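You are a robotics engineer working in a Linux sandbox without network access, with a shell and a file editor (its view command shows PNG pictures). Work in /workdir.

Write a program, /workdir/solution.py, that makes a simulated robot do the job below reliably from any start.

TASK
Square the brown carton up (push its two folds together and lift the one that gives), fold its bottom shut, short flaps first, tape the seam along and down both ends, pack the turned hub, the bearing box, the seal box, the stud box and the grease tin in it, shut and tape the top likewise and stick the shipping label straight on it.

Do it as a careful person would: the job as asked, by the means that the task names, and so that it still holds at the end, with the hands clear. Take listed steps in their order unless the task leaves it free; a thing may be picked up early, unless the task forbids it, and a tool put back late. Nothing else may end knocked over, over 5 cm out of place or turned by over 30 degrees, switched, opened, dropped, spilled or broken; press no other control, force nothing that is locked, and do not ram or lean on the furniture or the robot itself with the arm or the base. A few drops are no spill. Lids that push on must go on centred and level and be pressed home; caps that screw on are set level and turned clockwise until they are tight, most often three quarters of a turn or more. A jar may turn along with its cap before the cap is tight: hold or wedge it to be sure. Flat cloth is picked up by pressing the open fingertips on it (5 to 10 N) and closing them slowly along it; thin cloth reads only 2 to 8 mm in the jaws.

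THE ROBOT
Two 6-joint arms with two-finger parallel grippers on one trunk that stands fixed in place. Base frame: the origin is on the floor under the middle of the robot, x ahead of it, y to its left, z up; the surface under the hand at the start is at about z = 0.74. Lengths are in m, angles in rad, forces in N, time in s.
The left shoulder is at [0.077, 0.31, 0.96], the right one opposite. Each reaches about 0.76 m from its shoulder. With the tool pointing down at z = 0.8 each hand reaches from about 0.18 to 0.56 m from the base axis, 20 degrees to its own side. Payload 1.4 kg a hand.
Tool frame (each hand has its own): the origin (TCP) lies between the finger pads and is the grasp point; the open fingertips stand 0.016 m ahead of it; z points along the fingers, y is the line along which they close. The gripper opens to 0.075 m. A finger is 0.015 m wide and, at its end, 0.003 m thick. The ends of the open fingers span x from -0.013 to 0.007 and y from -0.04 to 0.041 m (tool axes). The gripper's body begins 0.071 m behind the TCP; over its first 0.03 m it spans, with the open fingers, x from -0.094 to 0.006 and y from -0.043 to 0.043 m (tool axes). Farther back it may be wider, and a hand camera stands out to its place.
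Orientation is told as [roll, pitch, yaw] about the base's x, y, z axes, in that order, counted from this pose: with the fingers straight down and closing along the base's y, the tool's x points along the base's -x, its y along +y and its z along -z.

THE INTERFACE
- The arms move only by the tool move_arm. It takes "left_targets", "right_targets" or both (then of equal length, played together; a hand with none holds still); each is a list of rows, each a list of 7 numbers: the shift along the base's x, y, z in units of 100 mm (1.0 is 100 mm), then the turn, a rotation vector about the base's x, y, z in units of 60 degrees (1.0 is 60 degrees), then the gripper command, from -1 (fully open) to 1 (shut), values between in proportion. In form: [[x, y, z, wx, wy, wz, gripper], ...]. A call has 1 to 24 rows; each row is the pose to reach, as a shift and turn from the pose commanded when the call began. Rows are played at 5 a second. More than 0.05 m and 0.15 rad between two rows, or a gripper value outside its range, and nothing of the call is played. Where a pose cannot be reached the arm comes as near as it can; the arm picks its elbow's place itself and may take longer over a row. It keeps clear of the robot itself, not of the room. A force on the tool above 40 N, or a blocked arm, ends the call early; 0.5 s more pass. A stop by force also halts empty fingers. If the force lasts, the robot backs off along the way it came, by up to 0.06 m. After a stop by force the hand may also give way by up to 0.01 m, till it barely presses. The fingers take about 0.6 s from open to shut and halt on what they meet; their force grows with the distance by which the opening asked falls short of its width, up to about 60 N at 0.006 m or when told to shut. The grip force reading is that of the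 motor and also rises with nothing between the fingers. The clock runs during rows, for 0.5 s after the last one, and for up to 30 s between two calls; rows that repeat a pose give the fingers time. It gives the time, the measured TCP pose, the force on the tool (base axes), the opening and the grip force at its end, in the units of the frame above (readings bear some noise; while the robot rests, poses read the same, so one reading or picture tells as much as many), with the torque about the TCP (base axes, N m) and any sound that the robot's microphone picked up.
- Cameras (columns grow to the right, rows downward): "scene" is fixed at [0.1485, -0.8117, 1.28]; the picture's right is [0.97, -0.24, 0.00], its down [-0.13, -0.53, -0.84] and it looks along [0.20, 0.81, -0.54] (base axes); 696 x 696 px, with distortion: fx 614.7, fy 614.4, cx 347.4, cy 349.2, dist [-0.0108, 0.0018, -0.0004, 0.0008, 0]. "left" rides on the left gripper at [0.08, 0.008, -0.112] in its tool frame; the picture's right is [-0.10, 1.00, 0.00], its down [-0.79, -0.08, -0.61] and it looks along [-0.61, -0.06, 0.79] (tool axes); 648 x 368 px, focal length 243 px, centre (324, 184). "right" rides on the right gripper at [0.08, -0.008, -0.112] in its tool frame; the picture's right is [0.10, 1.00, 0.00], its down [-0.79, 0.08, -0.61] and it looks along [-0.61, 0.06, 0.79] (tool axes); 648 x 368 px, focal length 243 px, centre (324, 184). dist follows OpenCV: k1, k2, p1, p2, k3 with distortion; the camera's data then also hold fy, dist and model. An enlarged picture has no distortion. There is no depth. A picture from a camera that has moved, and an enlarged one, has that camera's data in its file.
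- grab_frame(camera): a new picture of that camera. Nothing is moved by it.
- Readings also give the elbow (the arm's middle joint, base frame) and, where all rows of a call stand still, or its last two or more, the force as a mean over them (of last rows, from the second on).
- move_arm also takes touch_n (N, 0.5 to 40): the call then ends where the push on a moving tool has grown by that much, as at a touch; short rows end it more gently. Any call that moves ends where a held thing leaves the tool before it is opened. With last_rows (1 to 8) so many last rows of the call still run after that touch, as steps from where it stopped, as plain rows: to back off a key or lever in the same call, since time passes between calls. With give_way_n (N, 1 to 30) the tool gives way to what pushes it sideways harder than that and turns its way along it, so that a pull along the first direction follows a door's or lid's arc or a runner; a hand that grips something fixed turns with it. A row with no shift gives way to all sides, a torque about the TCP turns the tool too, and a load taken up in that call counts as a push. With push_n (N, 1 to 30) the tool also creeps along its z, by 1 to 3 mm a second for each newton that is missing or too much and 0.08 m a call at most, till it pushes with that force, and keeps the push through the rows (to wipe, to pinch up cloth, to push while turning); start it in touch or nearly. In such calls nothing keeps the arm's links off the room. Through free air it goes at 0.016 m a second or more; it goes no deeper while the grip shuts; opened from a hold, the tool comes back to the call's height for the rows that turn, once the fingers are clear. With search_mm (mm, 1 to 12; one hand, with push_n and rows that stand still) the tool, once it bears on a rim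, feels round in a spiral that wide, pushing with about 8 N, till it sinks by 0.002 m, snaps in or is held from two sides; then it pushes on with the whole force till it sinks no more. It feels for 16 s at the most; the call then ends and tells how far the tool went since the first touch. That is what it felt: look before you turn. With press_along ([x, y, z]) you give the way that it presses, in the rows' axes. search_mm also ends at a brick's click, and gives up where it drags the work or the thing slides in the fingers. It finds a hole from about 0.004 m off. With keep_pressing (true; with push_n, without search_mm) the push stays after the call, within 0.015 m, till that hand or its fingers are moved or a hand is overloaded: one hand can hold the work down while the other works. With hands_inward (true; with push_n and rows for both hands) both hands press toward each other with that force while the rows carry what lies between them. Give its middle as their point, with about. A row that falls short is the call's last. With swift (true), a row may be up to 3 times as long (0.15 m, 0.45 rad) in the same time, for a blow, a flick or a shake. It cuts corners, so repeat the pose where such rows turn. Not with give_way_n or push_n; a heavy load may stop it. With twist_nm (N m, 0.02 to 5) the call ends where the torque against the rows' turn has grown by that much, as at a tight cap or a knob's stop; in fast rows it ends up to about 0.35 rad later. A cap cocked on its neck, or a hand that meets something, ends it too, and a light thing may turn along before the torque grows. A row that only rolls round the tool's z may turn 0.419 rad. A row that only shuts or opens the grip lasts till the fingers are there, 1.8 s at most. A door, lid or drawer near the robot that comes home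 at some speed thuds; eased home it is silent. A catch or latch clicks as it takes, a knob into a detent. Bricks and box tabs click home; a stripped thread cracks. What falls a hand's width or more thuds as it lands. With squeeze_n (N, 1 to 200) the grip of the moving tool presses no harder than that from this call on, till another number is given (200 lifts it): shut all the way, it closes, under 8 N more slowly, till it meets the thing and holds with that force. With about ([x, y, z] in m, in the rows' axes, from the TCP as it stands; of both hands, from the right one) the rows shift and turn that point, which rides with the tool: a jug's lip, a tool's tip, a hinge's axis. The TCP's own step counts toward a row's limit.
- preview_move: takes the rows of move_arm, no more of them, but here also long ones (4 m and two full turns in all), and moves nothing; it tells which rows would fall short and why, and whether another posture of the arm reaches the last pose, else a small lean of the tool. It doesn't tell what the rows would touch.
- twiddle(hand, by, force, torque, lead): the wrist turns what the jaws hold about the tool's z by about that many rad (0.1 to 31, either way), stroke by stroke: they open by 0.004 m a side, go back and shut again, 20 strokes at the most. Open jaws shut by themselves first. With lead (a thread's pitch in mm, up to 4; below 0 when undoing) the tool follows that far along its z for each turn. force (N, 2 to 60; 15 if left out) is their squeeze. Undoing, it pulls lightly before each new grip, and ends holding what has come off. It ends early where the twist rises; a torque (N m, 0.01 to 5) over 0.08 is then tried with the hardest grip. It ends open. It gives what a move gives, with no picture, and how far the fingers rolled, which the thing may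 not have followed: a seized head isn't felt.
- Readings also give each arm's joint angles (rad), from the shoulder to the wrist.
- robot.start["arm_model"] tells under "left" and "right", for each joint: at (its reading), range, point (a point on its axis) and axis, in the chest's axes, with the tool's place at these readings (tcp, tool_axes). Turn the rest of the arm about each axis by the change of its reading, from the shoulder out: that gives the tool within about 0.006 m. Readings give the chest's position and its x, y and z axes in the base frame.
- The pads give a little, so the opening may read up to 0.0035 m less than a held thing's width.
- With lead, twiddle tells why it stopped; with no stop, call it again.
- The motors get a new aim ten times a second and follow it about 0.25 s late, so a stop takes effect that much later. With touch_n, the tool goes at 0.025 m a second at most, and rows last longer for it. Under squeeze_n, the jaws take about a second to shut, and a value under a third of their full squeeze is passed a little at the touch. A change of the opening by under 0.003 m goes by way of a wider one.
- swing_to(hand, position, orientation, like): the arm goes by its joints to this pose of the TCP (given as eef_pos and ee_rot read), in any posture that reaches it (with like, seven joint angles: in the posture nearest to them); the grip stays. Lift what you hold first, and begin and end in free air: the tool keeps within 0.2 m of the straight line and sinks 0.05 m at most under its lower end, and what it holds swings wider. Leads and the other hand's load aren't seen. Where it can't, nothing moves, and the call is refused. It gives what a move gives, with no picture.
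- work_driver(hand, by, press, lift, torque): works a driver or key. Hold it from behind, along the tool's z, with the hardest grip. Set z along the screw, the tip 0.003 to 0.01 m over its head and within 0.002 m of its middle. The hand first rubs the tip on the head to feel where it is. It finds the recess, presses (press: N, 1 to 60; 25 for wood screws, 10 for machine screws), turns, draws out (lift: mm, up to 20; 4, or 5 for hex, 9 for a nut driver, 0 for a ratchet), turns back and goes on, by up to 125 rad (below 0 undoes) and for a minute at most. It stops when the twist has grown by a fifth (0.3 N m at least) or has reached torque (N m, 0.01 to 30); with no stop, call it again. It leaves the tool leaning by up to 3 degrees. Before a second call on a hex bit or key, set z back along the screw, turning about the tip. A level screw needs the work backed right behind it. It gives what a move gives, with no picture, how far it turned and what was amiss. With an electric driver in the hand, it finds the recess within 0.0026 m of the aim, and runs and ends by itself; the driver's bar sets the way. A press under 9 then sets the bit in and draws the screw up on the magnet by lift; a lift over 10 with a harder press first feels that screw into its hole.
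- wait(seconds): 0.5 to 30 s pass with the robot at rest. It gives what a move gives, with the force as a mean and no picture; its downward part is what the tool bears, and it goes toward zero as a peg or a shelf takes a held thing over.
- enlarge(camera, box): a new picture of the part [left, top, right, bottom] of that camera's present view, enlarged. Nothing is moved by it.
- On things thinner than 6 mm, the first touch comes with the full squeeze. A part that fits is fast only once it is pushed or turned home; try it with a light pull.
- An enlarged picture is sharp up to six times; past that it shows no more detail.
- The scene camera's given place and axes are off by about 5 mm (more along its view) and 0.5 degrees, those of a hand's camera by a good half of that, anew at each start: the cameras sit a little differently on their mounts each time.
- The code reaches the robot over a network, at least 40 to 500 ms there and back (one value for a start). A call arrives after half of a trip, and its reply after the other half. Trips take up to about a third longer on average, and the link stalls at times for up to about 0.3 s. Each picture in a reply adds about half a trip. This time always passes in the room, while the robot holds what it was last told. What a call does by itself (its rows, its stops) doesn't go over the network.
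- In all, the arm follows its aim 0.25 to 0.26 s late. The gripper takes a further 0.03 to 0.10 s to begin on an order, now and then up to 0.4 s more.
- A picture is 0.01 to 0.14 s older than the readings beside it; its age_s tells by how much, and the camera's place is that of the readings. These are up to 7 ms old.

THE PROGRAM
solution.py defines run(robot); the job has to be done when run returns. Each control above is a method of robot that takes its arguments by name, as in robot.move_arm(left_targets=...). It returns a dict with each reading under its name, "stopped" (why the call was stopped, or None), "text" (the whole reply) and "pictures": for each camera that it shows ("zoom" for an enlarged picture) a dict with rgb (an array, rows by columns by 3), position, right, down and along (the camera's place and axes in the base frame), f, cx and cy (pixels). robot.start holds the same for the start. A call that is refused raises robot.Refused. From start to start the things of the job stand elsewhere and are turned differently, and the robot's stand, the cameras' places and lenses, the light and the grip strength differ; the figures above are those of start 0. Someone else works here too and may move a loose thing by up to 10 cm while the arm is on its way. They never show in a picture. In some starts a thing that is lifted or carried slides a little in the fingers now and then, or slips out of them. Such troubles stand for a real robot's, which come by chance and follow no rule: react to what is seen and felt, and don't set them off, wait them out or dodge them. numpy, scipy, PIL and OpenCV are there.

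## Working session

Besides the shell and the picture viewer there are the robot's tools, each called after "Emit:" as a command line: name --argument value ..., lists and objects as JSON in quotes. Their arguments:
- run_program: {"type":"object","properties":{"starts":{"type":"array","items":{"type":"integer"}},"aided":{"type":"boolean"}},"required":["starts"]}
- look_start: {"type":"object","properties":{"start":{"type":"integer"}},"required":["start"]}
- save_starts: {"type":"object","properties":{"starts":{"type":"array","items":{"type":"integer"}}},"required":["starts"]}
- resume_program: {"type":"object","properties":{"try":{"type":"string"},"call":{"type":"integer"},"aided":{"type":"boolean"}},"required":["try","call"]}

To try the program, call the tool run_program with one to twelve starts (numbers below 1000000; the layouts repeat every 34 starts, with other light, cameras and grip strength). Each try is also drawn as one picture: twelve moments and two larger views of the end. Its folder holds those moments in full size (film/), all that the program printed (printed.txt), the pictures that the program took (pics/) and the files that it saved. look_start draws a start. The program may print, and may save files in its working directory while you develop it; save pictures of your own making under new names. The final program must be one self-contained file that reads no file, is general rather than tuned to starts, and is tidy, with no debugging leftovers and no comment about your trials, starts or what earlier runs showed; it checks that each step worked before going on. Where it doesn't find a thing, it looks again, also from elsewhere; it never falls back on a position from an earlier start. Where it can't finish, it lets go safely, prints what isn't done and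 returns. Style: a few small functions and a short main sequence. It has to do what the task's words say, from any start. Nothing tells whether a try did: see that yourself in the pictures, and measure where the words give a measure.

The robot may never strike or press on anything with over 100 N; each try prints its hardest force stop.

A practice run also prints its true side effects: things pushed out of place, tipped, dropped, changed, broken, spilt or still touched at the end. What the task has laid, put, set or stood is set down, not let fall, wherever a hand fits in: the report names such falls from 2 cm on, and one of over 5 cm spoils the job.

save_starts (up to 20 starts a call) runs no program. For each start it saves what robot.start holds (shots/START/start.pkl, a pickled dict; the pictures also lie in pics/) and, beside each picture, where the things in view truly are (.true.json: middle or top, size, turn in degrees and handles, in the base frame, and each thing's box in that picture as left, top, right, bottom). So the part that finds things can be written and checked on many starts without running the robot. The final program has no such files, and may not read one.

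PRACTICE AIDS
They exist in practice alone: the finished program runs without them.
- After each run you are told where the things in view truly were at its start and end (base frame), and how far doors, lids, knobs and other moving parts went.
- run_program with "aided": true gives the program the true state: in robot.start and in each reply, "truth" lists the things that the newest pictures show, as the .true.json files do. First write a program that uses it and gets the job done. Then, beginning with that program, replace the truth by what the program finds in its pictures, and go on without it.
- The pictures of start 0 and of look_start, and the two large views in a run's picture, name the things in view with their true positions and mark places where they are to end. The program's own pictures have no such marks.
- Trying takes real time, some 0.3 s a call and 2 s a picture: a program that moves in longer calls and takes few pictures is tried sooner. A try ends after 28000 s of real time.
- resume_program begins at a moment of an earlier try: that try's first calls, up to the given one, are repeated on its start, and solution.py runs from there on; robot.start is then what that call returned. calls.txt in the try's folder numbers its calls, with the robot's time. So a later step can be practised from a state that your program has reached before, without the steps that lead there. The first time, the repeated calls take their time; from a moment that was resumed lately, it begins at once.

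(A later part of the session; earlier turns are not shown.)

```bash
cd /workdir; cat dev/tape.py dev/main.py dev/plan.py dev/final_run.py dev/dev_run.py
```

```text
GUN_BALLS = np.array([(0.037 + 0.03 * c, 0.0085 + 0.03 * s, 0, 0.03) for s, c in map(sincos, range(0, 360, 45))]
                     + [(0.1415, -0.0505, z, 0.014) for z in (-0.014, 0.014)] + [(0.115, -0.025, 0, 0.027)]
                     + [(u, -0.017, 0, 0.018) for u in (-0.138, -0.11, -0.08, -0.05)])
ROLLER, GUN_MASS = vec(0.1415, -0.0505, 0), vec(0.03, 0, 0)
Grasp = namedtuple('Grasp', 'at R')
REVERSED = Grasp(vec(-0.057, -0.017, 0), facing(0, 15, 180))
LIFTED = Grasp(REVERSED.at - (0.008, 0, 0.007), REVERSED.R)
TOWING = [Grasp(vec(u, -0.017, 0), turn(X, -tilt) @ facing(way, lean)) for u, way, lean, tilt in (
    (-0.07, 0, 30, 0), (-0.09, 0, 35, 0), (-0.11, 0, 40, 0), (-0.12, 0, 44, 8), (-0.12, 0, 44, 16), (-0.12, 0, 44, 24),
    (-0.09, 0, 10, 0), (-0.09, 0, 10, 20), (-0.09, 0, 30, -20), (-0.08, 180, 0, 0), (-0.08, 180, 25, 0), (-0.08, 180, 20, 20), (-0.08, 180, 20, -20))]
ROLLER_WAY = ((0.165, -0.055, 90), (0.1, 0.016, 90), (0, 0.012, 85), (-0.075, 0.012, 40), (-0.13, 0.012, 25), (-0.12, -0.036, 25), (-0.175, -0.02, 70))


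def grasp_aim(gun, grasp, up=0.0):
    return Aim(gun(*grasp.at[:2], GUN_HEIGHT + up), gun.R @ grasp.R, OPEN)


def gun_balls(gun):
    return np.c_[gun(0, 0, GUN_HEIGHT) + GUN_BALLS[:, :3] @ gun.R.T, GUN_BALLS[:, 3]]


def hold_gun(rig, grasp):
    """From now on the right arm's aims place the roller."""
    rig.grasp, local = grasp, lambda p: (p - grasp.at) @ grasp.R
    rig.right.work_with(local(ROLLER), (4.2, local(GUN_MASS)), np.c_[local(GUN_BALLS[:, :3]), GUN_BALLS[:, 3]])


def drooping(degrees):
    """The grasp after the gun has slid down in the fingers and turned by so much."""
    faced = turn(Y, -degrees)
    return Grasp(REVERSED.at + faced @ Z * np.interp(degrees, (8, 17), (-0.003, 0.018)), faced @ REVERSED.R)


def gun_droop(rig):
    """Roughly by how many degrees the gun has slid down in the fingers: the roll's red core then looks smaller from the hand."""
    R = rig.right
    held, R.held = R.held, R.held[:0]
    view, R.held = rig.eyes.hand(R), held
    outlines = cv2.findContours(np.uint8(view.open * view.share('red') > 0.5), cv2.RETR_EXTERNAL, cv2.CHAIN_APPROX_SIMPLE)[0]
    wide, high = max((cv2.boundingRect(outline)[2:] for outline in outlines), default=(1, 1))
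    radius = min(wide ** 2 / (8 * high) + high / 2, 0.75 * wide) / view.K[0, 0]
    log('gun in hand %.3f' % radius, true_pitch(R.R @ REVERSED.R.T))  # DEV
    return np.interp(radius, (0.18, 0.31, 0.38), (58, 17, 0))


def check_droop(rig):
    if gun_droop(rig) > 8:
        raise Upset('the tape gun has slid in the hand')


def grip_gun(rig, grasp):
    """Close the right hand on the lying gun's handle."""
    R, before = rig.right, rig.gun
    R.work_with(np.zeros(3))
    rig.arrive({R: grasp_aim(before, grasp, 0.08)}, 'tape gun', lambda: see_gun(rig, before).off(before) > 0.025)
    rig.gun_home = rig.gun_home or rig.gun
    for up in (0.03, 0.0):
        rig.follow({R: [grasp_aim(rig.gun, grasp, up)]}, speed=0.1)
        rig.settle(R, within=0.002)
    rig.go(R, grip=SHUT, hold=3)
    if not 0.012 < R.width < 0.03:
        raise Upset('the tape gun is not in the hand')


def release_gun(rig, spot):
    R = rig.right
    rig.go(R, grip=OPEN, hold=2)
    rig.shift(R, 0.08 * Z)
    R.work_with(FINGERTIP)
    see_gun(rig, spot)


def take_gun(rig):
    grip_gun(rig, REVERSED)
    hold_gun(rig, LIFTED)
    rig.blocks = {name: block for name, block in rig.blocks.items() if name not in ('roll', 'handle')}
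    rig.shift(rig.right, 0.07 * Z, speed=0.1)
    check_droop(rig)


def lay_gun(rig, spot):
    """Set the gun down flat and let go; if it droops, the table turns it level."""
    R, droop = rig.right, gun_droop(rig)
    lying = lambda up: grasp_aim(spot, REVERSED, up)._replace(grip=SHUT)
    hold_gun(rig, drooping(droop))
    R.work_with(np.zeros(3), R.load, R.held)
    rig.travel({R: lying(0.05 + 0.2 * sincos(droop)[0])})
    rig.follow({R: [lying(0.025)]}, speed=0.08)
    rig.steer(R, X, Y)
    rig.follow({R: [lying(0.0)]}, speed=0.05)
    R.work_with(np.zeros(3))
    rig.grasp = None
    rig.go(R, speed=0.05, spin=0.2)
    release_gun(rig, spot)


def tow_way(rig, goal):
    """The grasp that slides the gun to a goal, or else to a stop from which another grasp does; that spot, and the ease."""
    near = rig.others(('roll', 'handle'))

    def hold(start, end):
        aims = lambda grasp: (grasp_aim(start.toward(end, share), grasp, up) for up in (0, 0.08) for share in (0, 1, 0.5))
        return rig.easiest(rig.right, TOWING, aims, near, 0.1)

    def eases(stop):
        yield 10 * gap(gun_balls(stop), rig.others(('table', 'roll', 'handle'))) - 0.1
        yield from (hold(*leg)[1] for leg in ((rig.gun, stop), (stop, goal)))
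    stop = goal
    if hold(rig.gun, goal)[1] < 0:
        stops = [Spot((rig.low[0] + x, y), rig.gun.toward(goal, share).heading)
                 for y in np.arange(-0.7, -0.45, 0.04) for x in (0.1, 0.14, 0.07) for share in (0.5, 0.7, 0.3, 0.85)]
        stop = best_of([goal] + stops, eases, 0.05)[0]
    return stop, *hold(rig.gun, stop)


def tow_gun(rig, goal):
    """Slide the lying gun along the table by its handle."""
    R = rig.right
    R.work_with(np.zeros(3))
    goal, grasp, ease = tow_way(rig, goal)
    log('gun tow', grasp.at[0], ease, goal.at, goal.heading)  # DEV
    if ease < -0.2:
        raise Stuck('the tape gun is out of reach')
    grip_gun(rig, grasp)
    rig.follow({R: [grasp_aim(rig.gun.toward(goal, share), grasp)._replace(grip=SHUT) for share in (0.25, 0.5, 0.75, 1)]}, speed=0.08, spin=0.3)
    rig.steer(R, X, Y)
    rig.go(R, hold=1)
    release_gun(rig, goal)


def gun_rest(rig):
    """A place far to the right where the gun can be taken both ways."""
    R, near = rig.right, rig.others(('table', 'carton', 'roll', 'handle'))

    def eases(spot):
        yield 10 * (spot(-0.1)[0] - rig.low[0]) + 0.1
        yield 10 * gap(gun_balls(spot), near + [rig.carton.hull()])
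        yield from (rig.ease(R, grasp_aim(spot, grasp, up), near) for grasp in (REVERSED, TOWING[0]) for up in (0, 0.08))
    R.work_with(np.zeros(3))
    rests = [Spot((x, y), way) for y in np.arange(-0.72, -0.5, 0.02) for way in range(20, 80, 10) for x in rig.low[0] + vec(0.1, 0.07, 0.13)]
    rest, ease = best_of(rests, eases, 0.12)
    log('gun rest', rest.at, rest.heading, ease)  # DEV
    R.work_with(FINGERTIP)
    return rest


def move_gun(rig, spot):
    until(rig, 'move the tape gun', lambda: not rig.grasp and rig.gun.off(spot) < 0.025, lambda: (lay_gun if rig.grasp else tow_gun)(rig, spot), 8)


def roller_aim(rig, carton, u, z, dip, push=np.zeros(3)):
    """The aim for the roller at u along the seam and z over the top, the gun's head dipped by so many degrees; a low handle twists the wrist."""
    twist, aside = turn(Z, np.interp(dip, (40, 80), (-1.5, 0))), np.interp(dip, (25, 85), (-0.007, 0.001))
    return Aim(carton.spot(u, aside, carton.rim + 0.002 + z), carton.spot.R @ twist @ turn(Y, dip) @ turn(X, 90) @ rig.grasp.R, SHUT, push)


def astride_aim(carton, up, width, press=0.0, back=0.0):
    """The aim for the left hand with a finger on each long flap."""
    return Aim(carton.spot(-0.075 - back, 0, carton.rim + 0.002 + up), facing(carton.spot.heading, 40), jaws(width), -press * Z)


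def steadying_aim(carton, up=0.0, press=0.0, against=0.0):
    """The aim for the left hand on the far long flap, out of the gun's way."""
    return Aim(carton.spot(-0.035, 0.018, carton.rim + 0.002 + up), facing(carton.spot.heading - 60, 60, 45), SHUT, -press * Z - against * carton.spot.a)


def hold_flaps(rig):
    """Press both long flaps flat with the left hand, while the gun waits at the right end."""
    L, R = rig.arms
    carton = arrive(rig, {L: astride_aim(rig.carton, 0.085, 0.075), R: roller_aim(rig, rig.carton, LONG / 2 + 0.06, -0.035, 90)})
    rig.settle(L)
    for step in (((0.045, 0.075), (0.03, 0.075, 5), (0.022, 0.066, 9)), ((0.012, 0.052, 13),), ((0.002, 0.03, 16),) * 2):
        rig.follow({L: [astride_aim(carton, *pose) for pose in step]}, speed=0.06)
    carton = see_carton(rig, carton.bent(LONGS, 89), carton)
    if min(carton.flaps[LONGS]) < 55 or L.at[2] > L.aim.at[2] + 0.009:
        raise Upset('the long flaps do not go down')


def run_tape(rig, aside):
    """Run the roller up one end, along the seam and down the other end, and cut the tape there."""
    L, R = rig.arms
    carton, box, end = rig.carton, rig.carton.spot, (LONG + BOARD) / 2 + 0.012
    a, height, track = box.a, carton.rim + 0.002, carton._replace(spot=box.moved(0, aside))

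    def roll(poses, push, *free):
        for pose in poses:
            rig.follow({R: [roller_aim(rig, track, *pose, push)]}, speed=0.05, spin=0.4)
            rig.steer(R, box.n, *free)
            log('gun', ((R.at - box(0, 0, height)) @ box.R * 1000).round(), (R.force @ box.R).round(), rig.reply.get('heard', ''))  # DEV

    rig.follow({R: [roller_aim(rig, track, end + away, -0.055, 90) for away in (0.018, 0.01)]}, speed=0.06)
    check_droop(rig)
    log('gun at q0 [0 0 0] [0 0 0] err')  # DEV
    rig.settle(R, within=0.003)
    roll([(end, z, 90) for z in (-0.055, -0.035, -0.012)], -6 * a, Z)
    roll([(end, 0.004, 90), (end - 0.012, 0.016, 90)], -1.5 * a)
    rig.follow({L: [astride_aim(carton, 0.002, 0.03, 13)]})
    roll([(end - 0.02, 0.012, 90)], -4 * Z, a)
    roll([(u, 0.012, 85) for u in (0.08, 0.055, 0.03, 0.0)], -8 * Z, a)
    shot(rig, 'half', box(0, 0, height), .35)  # DEV
    rig.follow({L: [astride_aim(carton, 0.005, 0.03), astride_aim(carton, 0.035, 0.03, 0, 0.01), Aim(box(-0.1, 0.09, height + 0.05), steadying_aim(carton).R),
                    Aim(box(-0.03, 0.12, height + 0.05), grip=SHUT)]}, speed=0.12)
    roll([(-0.025, 0.012, 70), (-0.05, 0.012, 55), (-0.075, 0.012, 40)], -8 * Z, a)
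    roll([(-0.09, 0.012, 32), (-0.1, 0.012, 32)], -8 * Z, a)
    roll([(-0.1, 0.014, 28), (-end - 0.01, 0.012, 25)], 0 * a, a, Z)
    rig.follow({L: [steadying_aim(carton, 0.025)]}, speed=0.12)
    rig.settle(L, within=0.003)
    rig.follow({L: [steadying_aim(carton, 0, 15)]}, speed=0.05)
    shot(rig, 'steady', box(0, 0, height), .35)  # DEV
    roll([(-end - 0.01, -0.004, 25), (-end - 0.006, -0.014, 25)], 0 * a, a, Z)
    roll([(-end, -0.014, 25)], 3 * a, Z)
    rig.follow({L: [steadying_aim(carton, 0, 15, 3)]}, speed=0.05)
    roll([(-end, z, 25) for z in (-0.016, -0.028, -0.038)] + [(-end, -0.048, 33)], 7 * a, Z)
    shot(rig, 'finish', box(-end, 0, height), .25)  # DEV
    roll([(-end, -0.056, 48), (-end - 0.004, -0.056, 58)], 4 * a, Z)
    rig.follow({L: [steadying_aim(carton, 0, 15)], R: [roller_aim(rig, track, -end - 0.01, -0.056, 62)]}, speed=0.05)
    roll([(-end - 0.03, -0.05, 65), (-end - 0.06, -0.02, 70), (-end - 0.06, 0.04, 70)], 0 * a)
    rig.follow({L: [steadying_aim(carton, 0.004), steadying_aim(carton, 0.05)]}, speed=0.1)
    see_carton(rig, carton.bent(LONGS, 90), carton.bent(LONGS, 50))


def is_taped(rig):
    """Whether the tape is seen along the seam and down both ends."""
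    (L, R), box, top = rig.arms, rig.carton.spot, rig.carton.rim + 0.002
    rig.travel({L: Aim(box(-0.15, 0.07, top + 0.09), facing(box.heading - 20, 30), SHUT),
                R: Aim(box(0.17, -0.065, top + 0.11), facing(box.heading + 115, 20), SHUT)})
    shut = see_carton(rig, *(rig.carton.bent(LONGS, angle) for angle in (90, 50))).bent(LONGS, 90)
    views = [rig.eyes.close_up(box(0, 0, top), 0.35), rig.eyes.hand(L), rig.eyes.hand(R)]
    views += [aligned(view, shut.solids()) for view in views]
    log('shot', last_pic())  # DEV
    box = shut.spot
    stretches = [([box(u, 0, top) for u in np.linspace(-0.09, 0.09, 10)], Z)]
    stretches += [([box(end * (LONG + BOARD) / 2, 0, top - z) for z in (0.016, 0.026, 0.036)], end * box.a) for end in (1, -1)]
    taped = min([taped_share(views, np.array(points), normal, box.n) for points, normal in stretches]) > 0.85
    if taped:
        note_carton(rig, shut)
    return taped


def tape(rig):
    def step():
        park(rig, rig.left)
        move_gun(rig, rig.gun_rest)
        fold_longs(rig)
        bring(rig, rig.taping)
        park(rig, rig.left)
        take_gun(rig)
        hold_flaps(rig)
        passes.append((0, 0, -0.01, 0.01)[len(passes) % 4])
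        run_tape(rig, passes[-1])
        park(rig, rig.left)
        move_gun(rig, rig.gun_rest)
    passes = []
    until(rig, 'tape the seam', lambda: passes and not rig.grasp and is_taped(rig), step, 7)


def make_room(rig):
    """Put the tape gun and the goods out of the way of the work."""
    rig.gun_rest = gun_rest(rig)
    move_gun(rig, rig.gun_rest)
    stow(rig, plan_stations(rig))


def turn_upright(rig):
    for _ in range(2):
        roll_over(rig, rig.folding)


def put_gun_back(rig):
    park(rig, rig.left)
    move_gun(rig, rig.gun_home or rig.gun)


def let_go(rig):
    """Set down what the hands hold and take them away from the work."""
    with suppress(Stuck, rig.robot.Refused):
        withdraw(rig)
        if rig.grasp:
            lay_gun(rig, rig.gun_rest)
        for arm in rig.arms:
            if len(arm.held):
                set_down(rig, arm)
    with suppress(Stuck, rig.robot.Refused):
        park(rig, *rig.arms)


STEPS = (('find the things', survey),
         ('make room', make_room),
         ('square the carton up', square),
         ('stand it bottom up', lambda rig: roll_over(rig, rig.folding)),
         ('fold the short bottom flaps', fold_shorts),
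         ('fold the long bottom flaps', fold_longs),
         ('tape the bottom', tape),
         ('turn the carton upright', turn_upright),
         ('pack the goods', pack),
         ('fold the short top flaps', fold_shorts),
         ('fold the long top flaps', fold_longs),
         ('tape the top', tape),
         ('stick the label on', stick_label),
         ('put the tape gun back', put_gun_back))


SEALED = np.repeat([0.0, 90.0], 4)


def near_spots(x, y, way, ways):
    """Spots round a favoured one, the nearest first."""
    spots = [Spot((x + dx, y + dy), way + by) for dx in np.arange(-0.04, 0.101, 0.02) for dy in np.arange(-0.16, 0.121, 0.02) for by in ways]
    return sorted(spots, key=Spot((x, y), way).off)


def room(rig, blocks):
    """How far (dm) some blocks stay from the things that remain in their places."""
    return 10 * clearance(blocks, rig.others(('table', 'carton', *GOODS)))


def footing(rig, spot):
    """How far (dm) a standing carton stays from the table's near edge."""
    return 10 * (cuboid(spot.block((LONG, WIDE, HIGH)))[:, 0].min() - rig.low[0])


def both_ends_up(spot):
    return Carton(spot, True, 90, np.zeros(8)), Carton(spot, True, 90, SEALED)


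def opening_station(rig):
    def eases(spot):
        yield 30 * (min(spot(0.018, -0.132)[0], spot(0.28, -0.03)[0]) - rig.low[0]) - 0.2
        yield from (opening_hands(rig, spot.moved(0, v), gaping)[-1] for gaping, v in ((False, 0), (True, 0.014)))
        yield drag_holds(rig, rig.carton.base, spot)[1]
        tube = flat_carton(spot.moved(0, 0.02)).opened(90)
        yield Carry(rig, tube, tube._replace(spot=rig.folding)).ease
    return best_of(near_spots(max(rig.low[0] + 0.15, 0.43), -0.17, -90, (0, -10, 10, -20, 20, -30)), eases, 0.07)


def folding_station(rig):
    """Where the short flaps are folded and the goods are packed."""
    def eases(spot):
        upturned, upright = both_ends_up(spot)
        yield footing(rig, spot) - 0.08
        yield room(rig, upright.bent(SHORTS, -80).boards()) - 0.1
        yield room(rig, upturned._replace(standing=False).boards()) - 0.05
        yield from (rig.ease(rig.right, berth_aim(upright, name, lean, up, 0), rig.others(['carton', 'table']))
                    for name, berth in BERTHS.items() for lean in berth.leans for up in (0, 0.09))
        for carton, first in ((upright, -60), (upturned, -25)):
            yield from (ease for _, ease in flap_styles(rig, carton, ((first,), (30,), (70,), (140,))).values())
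        taped, lying = both_ends_up(rig.taping), upright._replace(standing=False)
        yield from (Carry(rig, *ends).ease for ends in ((lying, upturned), (taped[0], lying), (lying, upright), (upright, taped[1]), (upturned, taped[0])))
    return best_of(near_spots(max(rig.low[0] + 0.13, 0.41), -0.17, -85, (0, -10, 10, -20)), eases, 0.06)


def taping_station(rig):
    """Where the long flaps are folded and taped."""
    L, R = rig.arms

    def eases(spot):
        yield np.interp(footing(rig, spot), (-0.35, -0.25, -0.06), (-0.1, 0.03, 0.06))
        yield room(rig, both_ends_up(spot)[1].boards()) - 0.1
        for carton in both_ends_up(spot)[::-1]:
            near = rig.others(['carton', 'roll', 'handle'])
            yield from (rig.ease(L, aim, near) for aim in (steadying_aim(carton, 0, 15, 3), astride_aim(carton, 0, 0.03, 16)))
            hold_gun(rig, LIFTED)
            rolling = [roller_aim(rig, carton, *pose) for pose in ROLLER_WAY]
            rolling = [rig.ease(R, aim, near) for aim in rolling] + [rig.apart(steadying_aim(carton), aim) - 0.42 for aim in rolling[-3:-1]]
            R.work_with(FINGERTIP)
            rig.grasp = None
            yield from rolling
            yield from (ease for _, ease in long_styles(rig, carton).values())
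        yield from (Carry(rig, carton, carton).ease for carton in both_ends_up(spot))
    return best_of(near_spots(max(rig.low[0] + 0.12, 0.4), -0.2, -50, (0, 8, 15, -8)), eases, 0.06)


def labelling_station(rig):
    def eases(spot):
        carton = rig.carton._replace(spot=spot)
        yield footing(rig, spot) + 0.12
        yield room(rig, carton.boards()) - 0.1
        yield label_style(rig, carton)[1]
        yield Carry(rig, rig.carton, carton).ease
    return best_of(near_spots(*rig.carton.spot.at[:2], rig.carton.spot.heading, (0, -10, 10)), eases, 0.06)


def plan_stations(rig):
    """Choose where to work on the carton; gives the zones that have to be free of goods."""
    with rig.ignoring(GOODS):
        rig.taping, c = taping_station(rig)
        rig.folding, b = folding_station(rig)
        rig.opening, a = opening_station(rig)
    log('plan', *('%.2f,%.2f,%.0f e%.2f |' % (*s.at[:2], s.heading, e) for s, e in ((rig.opening, a), (rig.folding, b), (rig.taping, c))))  # DEV
    dragged = [rig.carton.base.toward(rig.opening, share).block((0.39, 0.27, 0.1), 0.075) for share in (0.3, 0.6, 1)]
    return dragged + [rig.opening.block((0.38, 0.32, 0.1), 0, -0.01), rig.folding.block((0.4, 0.24, 0.1)), rig.taping.block((0.36, 0.22, 0.1))]


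def run(robot):
    rig, undone = Rig(robot), [task for task, _ in STEPS]
    try:
        for task, step in STEPS:
            step(rig)
            undone.remove(task)
    except Exception as trouble:
        print(f'Stopped: {trouble}. Not done: {", ".join(undone)}.')
    let_go(rig)


NAMES = 'survey room square stand short long tape flip pack short2 long2 tape2 label home park'.split()
def run(robot):
    run_steps(robot, list(zip(NAMES, [step for _, step in STEPS] + [let_go])))
```

```bash
cd /workdir; cat dev/look.py dev/shapes.py dev/dbg.py; cat f.sh s.sh; ls -d runs/* 2>/dev/null | tail -3; ls
```

```text
def ring(radius, z, count=8):
    return np.array([ORIGIN(radius * c, radius * s, z) for s, c in map(sincos, np.arange(count) * 360 / count)])


def inside(solids):
    """A few points well within each solid, with its colour."""
    few = lambda points: points[::2] if len(points) == 8 else points[1::6]
    return [(0.7 * few(points) + 0.3 * points.mean(axis=0), colour) for points, colour in solids]


def coloured(views, points, colour):
    """How surely these points have a colour, by all views that show them."""
    total = seen = 0.0
    for view in views:
        weight = view.sees(points)
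        total, seen = total + weight * sample(view.share(colour), view.project(points)), seen + weight
    return total / (seen + 0.3)


def search(views, probes, places, headings):
    """The spot, of these places and headings, at which most probes (points and their colour) are right, and its score."""
    scores = [np.mean([np.log(0.05 + coloured(views, places[:, None] + (points - ORIGIN.at) @ turn(Z, way).T, colour).mean(axis=1))
                       for points, colour in probes], axis=0) for way in headings]
    k, j = np.unravel_index(np.argmax(scores), np.shape(scores))
    return Spot(places[j], headings[k]), float(np.exp(scores[k][j]))


def around(spot, reach, step):
    """Places on the table round a spot."""
    shifts = np.arange(-round(reach / step), round(reach / step) + 1) * step
    return spot.at + np.array([(x, y, 0) for x in shifts for y in shifts if np.hypot(x, y) <= reach + step / 2])


def table_places(step):
    return np.array([(x, y, TABLE) for x in np.arange(0.2, 0.78, step) for y in np.arange(-0.84, 0.52, step)])


def clear_of(places, blocks):
    """The places that lie on none of these blocks."""
    for at, R, half in blocks:
        places = places[(np.abs((places - at) @ R)[:, :2] > half[:2] + 0.015).any(axis=1)]
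    return places


def find(views, probes, solids, places, headings, turns=(0,), least=0.3):
    """Where a thing stands: its colours lead to it and its outline has to fit. None if it is not seen."""
    for _ in range(4):
        start, score = search(views, probes, places, headings)
        start, score = search(views, probes, around(start, 0.012, 0.004), start.heading + vec(-7, 0, 7)[:len(headings)])
        found = max((fit(views, lambda x: solids(Spot(x, x[2])), vec(*start.at[:2], start.heading + by),
                         vec(0.02, 0.02, 20), (10, 6, 4, 3, 3)) for by in turns), key=lambda found: found.quality)
        log('find', found.numbers, 'score %.2f q %.2f' % (score, found.quality))  # DEV
        if score > 0.33 and found.quality > least:
            return Spot(found.numbers, found.numbers[2])
        places = clear_of(places, [start.block((0.03, 0.03, 0.03))])
    return None


def find_good(views, name, places):
    height = GOODS[name][2]
    rim = ring(0.015, height) if name in ROUND else np.vstack([ring(0.026, height), ring(0.024, 0.006)])
    probes = [(rim, PAINT[name]), (ring(0.014, height), 'thing')]
    plain = PAINT[name] == 'grey'
    if plain:
        probes = 2 * probes + [(pair, 'table') for pair in ring(0.04, height).reshape(4, 2, 3)]
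    turns = [0] if name in ROUND else range(0, 180 if name == 'stud box' else 90, 30)
    return find(views, probes, lambda spot: good_solids(name, spot), places, [0], turns, 0.42 if plain else 0.3)


def find_gun(views, places, headings):
    probes = inside(lying_gun(ORIGIN))[1::2] + [(ring(0.046, 0.054) + (0.037, 0.0085, 0), 'brown')]
    return find(views, probes, lying_gun, places, headings)


def find_label(views, places, headings):
    paper = np.array([ORIGIN(u, v, LABEL_HEIGHT) for u in (-0.04, 0.0, 0.04) for v in (-0.024, 0.024)])
    beside = np.array([ORIGIN(u, v, 0.07) for u, v in ((0, -0.043), (0, 0.043), (0.04, -0.043), (0.04, 0.043), (0.065, 0))])
    return find(views, [(paper, 'white'), (beside, 'dark')], label_solids, places, headings)


def free_table(views, flat, things):
    """The least and greatest x and y of the table in front of the leaflet."""
    xs, ys = np.arange(0.15, 0.85, 0.004), np.arange(-0.95, 0.65, 0.01)
    places = np.array([[(x, y, TABLE) for y in ys] for x in xs])
    bare = np.all([(np.abs((places - at) @ R)[..., :2] > half[:2] + 0.01).any(axis=2) for at, R, half in things], axis=0)
    blue, near = coloured(views, places, 'table'), bare & (np.abs(ys - flat.at[1] - 0.05) < 0.35)
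    rows = (blue * near).sum(axis=1) / near.sum(axis=1)
    edge = xs[np.argmax(rows[3:] - rows[:-3]) + 2]
    white = ((coloured(views, places, 'white') > 0.5) & near).sum(axis=1)
    sides = ys[blue[(xs > edge) & (xs < edge + 0.3)].mean(axis=0) > 0.3]
    return vec(edge, sides.min()), vec(min(xs[(white > 15) & (xs > edge + 0.25)], default=0.85), sides.max())


def within(places, low, high):
    return places[((places[:, :2] > low) & (places[:, :2] < high)).all(axis=1)]


def find_flat(views):
    """The flat carton, and what its outline tells of the cameras' errors."""
    flat = flat_carton(ORIGIN)._replace(spot=ORIGIN)
    spot, _ = search(views, [(np.vstack([points for points, _ in inside(flat.solids())])[::2], 'brown')],
                     table_places(0.025), range(-135, -44, 15))
    for _ in range(3):
        found = fit(views, lambda x: flat._replace(spot=Spot(x, x[2])).solids(), vec(*spot.at[:2], spot.heading),
                    vec(0.03, 0.03, 15), (36, 26, 18, 12, 8, 5, 3, 3), CAMERA_DOUBT)
        start, spot = spot, Spot(found.numbers, found.numbers[2])
        if spot.off(start) < 0.02:
            break
    return flat._replace(spot=spot), found


def fit_carton(views, carton, loose=True):
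    """The carton adjusted to the pictures, and the share of its outline that they show."""
    if min(carton.flaps[LONGS]) > 40:
        carton, loose = carton.bent(SHORTS, 90), loose * np.array([True, False, True, False])
    made = lambda x: carton._replace(spot=Spot(x, x[2]), wall=max(x[3], 0.5), flaps=np.r_[x[4:], carton.flaps[4:]])
    found = fit(views, lambda x: made(x).solids(), vec(*carton.spot.at[:2], carton.spot.heading, carton.wall, *carton.flaps[:4]),
                vec(0.02, 0.02, 10, 10, *np.where(loose * carton.standing, [20] * 4, 1.5)), (24, 16, 10, 6, 4, 3))
    return made(found.numbers), found.quality


def find_carton(views, guesses, loose):
    """The guess that fits best; if none does, the carton is sought farther afield. None if it is not seen."""
    carton, quality = max((fit_carton(views, guess, loose) for guess in guesses), key=lambda found: found[1])
    log('carton q %.2f' % quality)  # DEV
    if quality < 0.6:
        points = np.vstack([points for points, _ in inside(carton._replace(spot=ORIGIN).solids())])[::2]
        spot = search(views, [(points, 'brown')], around(guesses[0].spot, 0.13, 0.015),
                      guesses[0].spot.heading + np.arange(-30, 31, 10))[0]
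        carton, quality = max([(carton, quality)] + [fit_carton(views, guess._replace(spot=spot), loose) for guess in guesses]
                              + [fit_carton(views, guess) for guess in guesses[0].variants()],
                              key=lambda found: found[1])
        log('carton sought q %.2f' % quality)  # DEV
    return carton if quality > 0.45 else None


def fit_label(views, guess, z, droop, doubt):
    """The spot of a loose label whose near end is at a height, and the share of its outline that the views show."""
    def sheet(x):
        spot = Spot(x, x[2])
        R = spot.R @ turn(X, x[5]) @ turn(Y, x[4])
        return [(cuboid(Block(spot(-0.035, 0, x[3]) + 0.035 * R[:, 0], R, vec(0.05, 0.032, 0.0003))), 'white')]
    found = fit(views, sheet, vec(*guess.at[:2], guess.heading, z, droop, 0), vec(0.008, 0.008, 8, 0.003, doubt, doubt), (28, 18, 10, 6, 4, 3))
    return Spot(found.numbers, found.numbers[2]), found.quality


def aligned(view, solids):
    """The view from a camera that is set right by the outline of known solids."""
    view.doubt = 4 * view.doubt
    return view.moved(fit([view], lambda _: solids, vec(0), vec(1), (24, 16, 10, 6, 4, 3)).moves[0])


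def taped_share(views, points, normal, across):
    """The share of these points of the carton at which a strip is redder than the card to both sides of it."""
    best = np.zeros(len(points))
    for view in views:
        band = lambda offsets: points[:, None] + np.outer(offsets, across)
        red = lambda offsets: sample(view.tint[..., 0], view.project(band(offsets))).mean(axis=1)
        seen = view.sees(band((-0.04, 0, 0.04))).min(axis=1) * (unit(view.at - points[0]) @ normal > 0.15)
        best = np.maximum(best, seen * np.min([red(side * vec(0.005, 0.01)) - red(side * vec(0.04, 0.05)) for side in (1, -1)], axis=0))
    log('note tape', (100 * best).round().astype(int))  # DEV
    return np.mean(best > 0.03)
GOODS = {'turned hub': (0.052, 0.052, 0.03), 'bearing box': (0.052, 0.052, 0.02), 'seal box': (0.052, 0.052, 0.022),
         'stud box': (0.07, 0.042, 0.028), 'grease tin': (0.05, 0.05, 0.026)}
PAINT = {'stud box': 'yellow', 'seal box': 'green', 'bearing box': 'blue', 'grease tin': 'red', 'turned hub': 'grey'}
ROUND = ('turned hub', 'grease tin')
LONG, WIDE, HIGH, FLAP, BOARD = 0.21, 0.15, 0.092, 0.0755, 0.003
GUN_HEIGHT, LABEL_HEIGHT, LABEL_BERTH = 0.028, 0.075, 0.039
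ORIGIN = Spot((0, 0), 0)
LONGS, SHORTS = [0, 2], [1, 3]


class Carton(namedtuple('Carton', 'spot standing wall flaps')):
    """Where the carton's middle is, whether it stands on an end, and the angles of its walls and flaps.

    The flaps go near, right, far, left: first those on top, or toward the robot while it lies, then the others."""

    def boards(self):
        sine, cosine = sincos(self.wall)
        long, short = LONG * X, WIDE * (cosine * X + sine * Z)
        corners = (0 * X, long, long + short, short) + 0.004 * max(cosine, 0) ** 2 * np.outer((0, 0, 1, 1), Z)
        boards = []
        for k, side in enumerate((long, short, -long, -short)):
            along, length, half = unit(side), np.linalg.norm(side), HIGH / 2 - 0.003 * (k % 2)
            inward = np.cross(along, Y)
            middle = corners[k] + (side - long - short) / 2
            boards.append(Block(middle, np.c_[along, Y, inward], vec(length / 2 + BOARD / 2, half, BOARD / 2)))
            for end, angle in ((-Y, self.flaps[k]), (Y, self.flaps[k + 4])):
                out = sincos(angle)[1] * end + sincos(angle)[0] * inward
                boards.append(Block(middle + half * end + out * FLAP / 2, np.c_[along, out, np.cross(along, out)],
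                                    vec(length / 2 - 0.002, FLAP / 2, BOARD / 2)))
        R, at = self.spot.R @ turn(X, -90 * self.standing), self.spot(0, 0, self.middle)
        return [Block(at + R @ board.at, R @ board.R, board.half) for board in boards]

    def solids(self):
        return [(cuboid(board), 'brown') for board in self.boards()]

    @property
    def middle(self):
        if not self.standing:
            return (WIDE * sincos(self.wall)[0] + BOARD) / 2
        return HIGH / 2 + (BOARD / 2 if self.flaps[4] > 45 else FLAP)

    @property
    def rim(self):
        return self.middle + HIGH / 2

    @property
    def base(self):
        """The spot of the wall on which it lies."""
        return self.spot.moved(-WIDE / 2 * sincos(self.wall)[1])

    def opened(self, wall):
        return self._replace(spot=self.base.moved(WIDE / 2 * sincos(wall)[1]), wall=wall)

    def rolled(self, spot):
        return Carton(spot, not self.standing, 90, np.roll(self.flaps, 4 * self.standing))

    def hull(self):
        corners = (np.vstack([cuboid(board) for board in self.boards()]) - self.spot.at) @ self.spot.R
        low, high = corners.min(axis=0), corners.max(axis=0)
        return Block(self.spot(*(low + high) / 2), self.spot.R, (high - low) / 2)

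    def variants(self):
        """The shapes that it may have taken."""
        if not self.standing:
            return [self.opened(wall) for wall in (2, 15, 45, 75, 110)]
        return [self.bent(SHORTS, short).bent(LONGS, long)
                for short, long in ((-35, 0), (0, 0), (50, 0), (88, 0), (90, (0, 50)), (90, 50), (90, 90))]

    def bent(self, which, angle):
        flaps = self.flaps.copy()
        flaps[list(which)] = angle
        return self._replace(flaps=flaps)


def flat_carton(base):
    return Carton(base, False, 90, np.zeros(8)).opened(2.0)


def good_solids(name, spot):
    if name == 'grease tin':
        return [(drum(spot, 0.025, 0.016, 0.026), 'red')]
    if name == 'turned hub':
        return [(drum(spot, 0.0265, 0.005, 0.009), 'thing'), (drum(spot, 0.0185, 0.009, 0.03), 'thing')]
    return [(cuboid(spot.block(GOODS[name])), 'thing')]


def gun_solids(at, R):
    """The tape gun with its middle at a point, its length along R's x and its roll's axis along R's z."""
    parts = [(drum(ORIGIN, 0.054, -0.022, 0.026, 0.037, 0.0085), 'brown'),
             (drum(ORIGIN, 0.036, 0.0262, 0.027, 0.037, 0.0085), 'red'),
             (drum(ORIGIN, 0.012, -0.023, 0.025, 0.1415, -0.0505), 'thing'),
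             (cuboid(Block(ORIGIN(-0.09, -0.017, 0.001), ORIGIN.R, vec(0.063, 0.0095, 0.015))), 'red')]
    return [(at + (points - ORIGIN.at) @ R.T, colour) for points, colour in parts]


def lying_gun(spot):
    return gun_solids(spot(0, 0, GUN_HEIGHT), spot.R)


def label_solids(spot):
    """The label, and the feeder that it juts out of."""
    return [(cuboid(Block(spot(0, 0, LABEL_HEIGHT), spot.R, vec(0.05, 0.032, 0.0003))), 'white'),
            (cuboid(spot.block((0.108, 0.11, 0.073), 0.035)), 'thing')]


# ---- development only ----
import os, time, json, pickle, glob
np.set_printoptions(precision=3, suppress=True, linewidth=200)
_log = open('trace.txt', 'a')
TRUTH, SEEN = {}, []
def log(*a):
    print(*a, file=_log, flush=True)
def _trace(self, arm, reply):
    extra = [k + ':' + str(reply[k])[:80] for k in reply if not k.startswith(('left_', 'right_', 'chest')) and k not in ('truth', 'pictures', 'text', 'time', 'stopped') and 'joints allow' not in k and 'stop' not in k]
    f = lambda v, k=1: ','.join('%d' % round(x * k) for x in v)
    log(arm.name[0].upper(), 't%.0f' % reply['time'], 'at', f(arm.at, 1000), 'e', f(arm.at - arm.aim.at, 1000),
        'd', f(np.degrees(rotvec(arm.R @ arm.aim.R.T))), 'F', f(arm.force), 'w%.1f' % (1000 * arm.width), 'c%d/%d' % (1000 * np.linalg.norm(arm.sent[0] - arm.p), np.degrees(np.linalg.norm(rotvec(arm.sent[1] @ arm.R.T)))), reply['stopped'] or '', *extra)
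Rig.trace = _trace
def last_pic():
    return os.path.basename(max(glob.glob('pics/*.png') or ['p/0_-'], key=lambda f: (int(f.split('/')[1].split('_')[0]), f)))[:-4]
def start_no():
    return int(os.getcwd().rsplit('start', 1)[1].split('_')[0])
def wrap(d, p): return (d + p / 2) % p - p / 2
class Spy:
    def __init__(self, robot): self.r, self.start, self.Refused, self.t = robot, robot.start, robot.Refused, robot.start['time']
    def __getattr__(self, name):
        def call(**k):
            r = getattr(self.r, name)(**k); self.t = r.get('time', self.t)
            if name in ('move_arm',): TRUTH.clear()
            for t in r.get('truth') or []: TRUTH[t['name'].replace('brown carton ', '')] = t
            return r
        return call
_view = Eyes.view
def _view2(self, picture, holder=None):
    with open('views.pkl', 'ab') as f:
        pickle.dump((last_pic(), {k: v for k, v in picture.items() if k != 'rgb'}, holder and holder.name, {k: v for k, v in RIG.reply.items() if k.startswith(('left_', 'right_', 'time'))}, self.errors, [a.held for a in self.arms], getattr(RIG, 'carton', None) and (RIG.carton.spot.at, RIG.carton.spot.heading, *RIG.carton[1:]), dict(TRUTH)), f)
    return _view(self, picture, holder)
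Eyes.view = _view2
def nows():
    return ' '.join('%s=%d' % (''.join(w[0] for w in k.split()), round(v['now'])) for k, v in sorted(TRUTH.items()) if 'now' in v and abs(v['now']) > 2 and k not in ('back wall', 'right wall'))
def check_carton(rig):
    c, t = rig.carton, TRUTH.get('brown carton'); e = ''
    if t:
        sn, co = sincos(c.wall)
        front = c.base(0, 0) if not c.standing else c.spot(-.075 * co, -.0735 * sn) if c.flaps[4] < 45 else c.spot(0, .0735)
        e = 'err %d,%d,%.0f' % (*((front - t['centre']) @ c.spot.R * 1000)[:2].round(), wrap(c.spot.heading - t['yaw'], 180)) + (' tilt %s' % t.get('tilt') if abs(wrap(t.get('tilt', 0), 90)) > 2 else '')
    log('##', last_pic()[:3], '%.3f,%.3f,%.0f w%.0f' % (*c.spot.at[:2], c.spot.heading, c.wall), c.flaps[:4].round().astype(int), e, nows())
def check_spot(rig, name, s):
    t = TRUTH.get(name)
    log('#', name[:8], '%.3f,%.3f,%.0f' % (*s.at[:2], s.heading), 'err %d,%d,%.0f' % (*((s.at - t['centre']) * 1000)[:2].round(), wrap(s.heading - t['yaw'], 1 if name in ROUND else 90)) if t else '')
def true_pitch(axes):
    g = TRUTH.get('red tape gun')
    if g:
        v = (np.array(g['centre']) - g['handles'][0]) @ axes
        return 'T%.1f' % -np.degrees(np.arctan2(v[2], v[0]))
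def in_box(c):
    w = [np.array(TRUTH[k]['centre']) for k in ('left wall', 'right wall') if k in TRUTH]; t = TRUTH.get('brown carton')
    mid = np.mean(w, axis=0) if len(w) == 2 else t['centre'] - .0785 * c.spot.n if t else c.spot.at
    return str(len(w)) + ' ' + ' '.join('%s %d,%d,%d t%d' % (k[:3], *((TRUTH[k]['centre'] - mid) @ c.spot.R * 1000)[:2].round(), 1000 * (TRUTH[k]['centre'][2] - TABLE), TRUTH[k]['tilt']) for k in BERTHS if k in TRUTH and np.linalg.norm(TRUTH[k]['centre'] - mid) < .12)
def shot(rig, tag, p, size=.45):
    rig.eyes.close_up(p, size); log('shot', last_pic()[:3], tag, nows())
def freeze(v):
    return ('Spot', v.at, v.heading) if isinstance(v, Spot) else (type(v).__name__, *map(freeze, v)) if isinstance(v, tuple) and hasattr(v, '_fields') else {k: freeze(x) for k, x in v.items()} if isinstance(v, dict) else ('T', *map(freeze, v)) if isinstance(v, tuple) else ('v', v)
def thaw(v):
    return {k: thaw(x) for k, x in v.items()} if isinstance(v, dict) else v[1] if v[0] == 'v' else Spot(*v[1:]) if v[0] == 'Spot' else tuple(map(thaw, v[1:])) if v[0] == 'T' else globals()[v[0]](*map(thaw, v[1:]))
def checkpoint(rig, k, name):
    rig.note(rig.robot.wait(seconds=0.5))
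    state = {n: freeze(v) for n, v in vars(rig).items() if n not in ('robot', 'left', 'right', 'arms', 'reply', 'eyes')}
    pickle.dump((name, state, rig.eyes.errors, [{n: freeze(v) for n, v in vars(a).items()} for a in rig.arms], rig.start0), open('/workdir/ckpt/%d_%.2f.pkl' % (start_no(), rig.robot.t), 'wb'))
    log('=====', name, 't=%.2f' % rig.robot.t, 'cpu %.0f' % time.process_time(), time.strftime('%T'))
def resumed(robot):
    global RIG
    s = robot.start
    if s['time'] < 1:
        RIG = Rig(Spy(robot)); RIG.start0 = {k: v for k, v in s.items() if k != 'truth'}
        pickle.dump(RIG.start0, open('start.pkl', 'wb'))
        return RIG, None
    f = min(glob.glob('/workdir/ckpt/%d_*.pkl' % start_no()), key=lambda f: abs(float(f.split('_')[-1][:-4]) - s['time']))
    name, state, errors, arms, start0 = pickle.load(open(f, 'rb')); log('resume', f, name, s['time'])
    spy = Spy(robot); spy.start = start0; pickle.dump(start0, open('start.pkl', 'wb'))
    RIG = rig = Rig(spy); rig.eyes.learn(errors, [])
    for n, v in state.items(): setattr(rig, n, thaw(v))
    for a, d in zip(rig.arms, arms): vars(a).update({n: thaw(v) for n, v in d.items()})
    rig.note(s)
    return rig, name
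def run_steps(robot, steps):
    rig, name = resumed(robot)
    names = [n for n, _ in steps]
    for k, (n, step) in list(enumerate(steps))[names.index(name) if name else 0:]:
        if k and n != name: checkpoint(rig, k, n)
        try: step(rig)
        except Exception as e:
            import traceback; log('note FAIL', n, repr(e), [(f.name, f.lineno) for f in traceback.extract_tb(e.__traceback__)][2:]); print('FAIL', n, repr(e)[:100]); let_go(rig); return
    checkpoint(rig, 99, 'end')
#!/bin/bash
# f.sh run_dir [sed range]
grep -E '^(#|=====|note|move|grip [a-z]+ [a-z]+ 0|plan|table|down|shot [0-9]+(_| max)|fold|carry|gun (in|rest|tow))|reach|blocked|left the|force' runs/$1/trace.txt | grep -v -E '^note [0-9]+ [0-9]+ r' | sed -E 's/ (lbf|rbf|fbf|bbf)=(89|9[0-3])//g' | cut -c1-${W:-150} | sed -n "${2:-p}"
#!/bin/bash
G=${G:-'^(=====|note|plan|gun (in|at))|leant|left the|reach|blocked|force'} V='^note [0-9]+ [0-9]+ r|^note tape \[' W=${W:-170} P=0 T=${T:-16} ./sum.sh "$@"
runs/072_start294
runs/072_start299
runs/072_start303
__pycache__
at.sh
ckpt
dev
f.sh
fin.sh
last.sh
mk.sh
old
pics
runs
s.sh
shots
solution.py
start0
sum.sh
tmp
```

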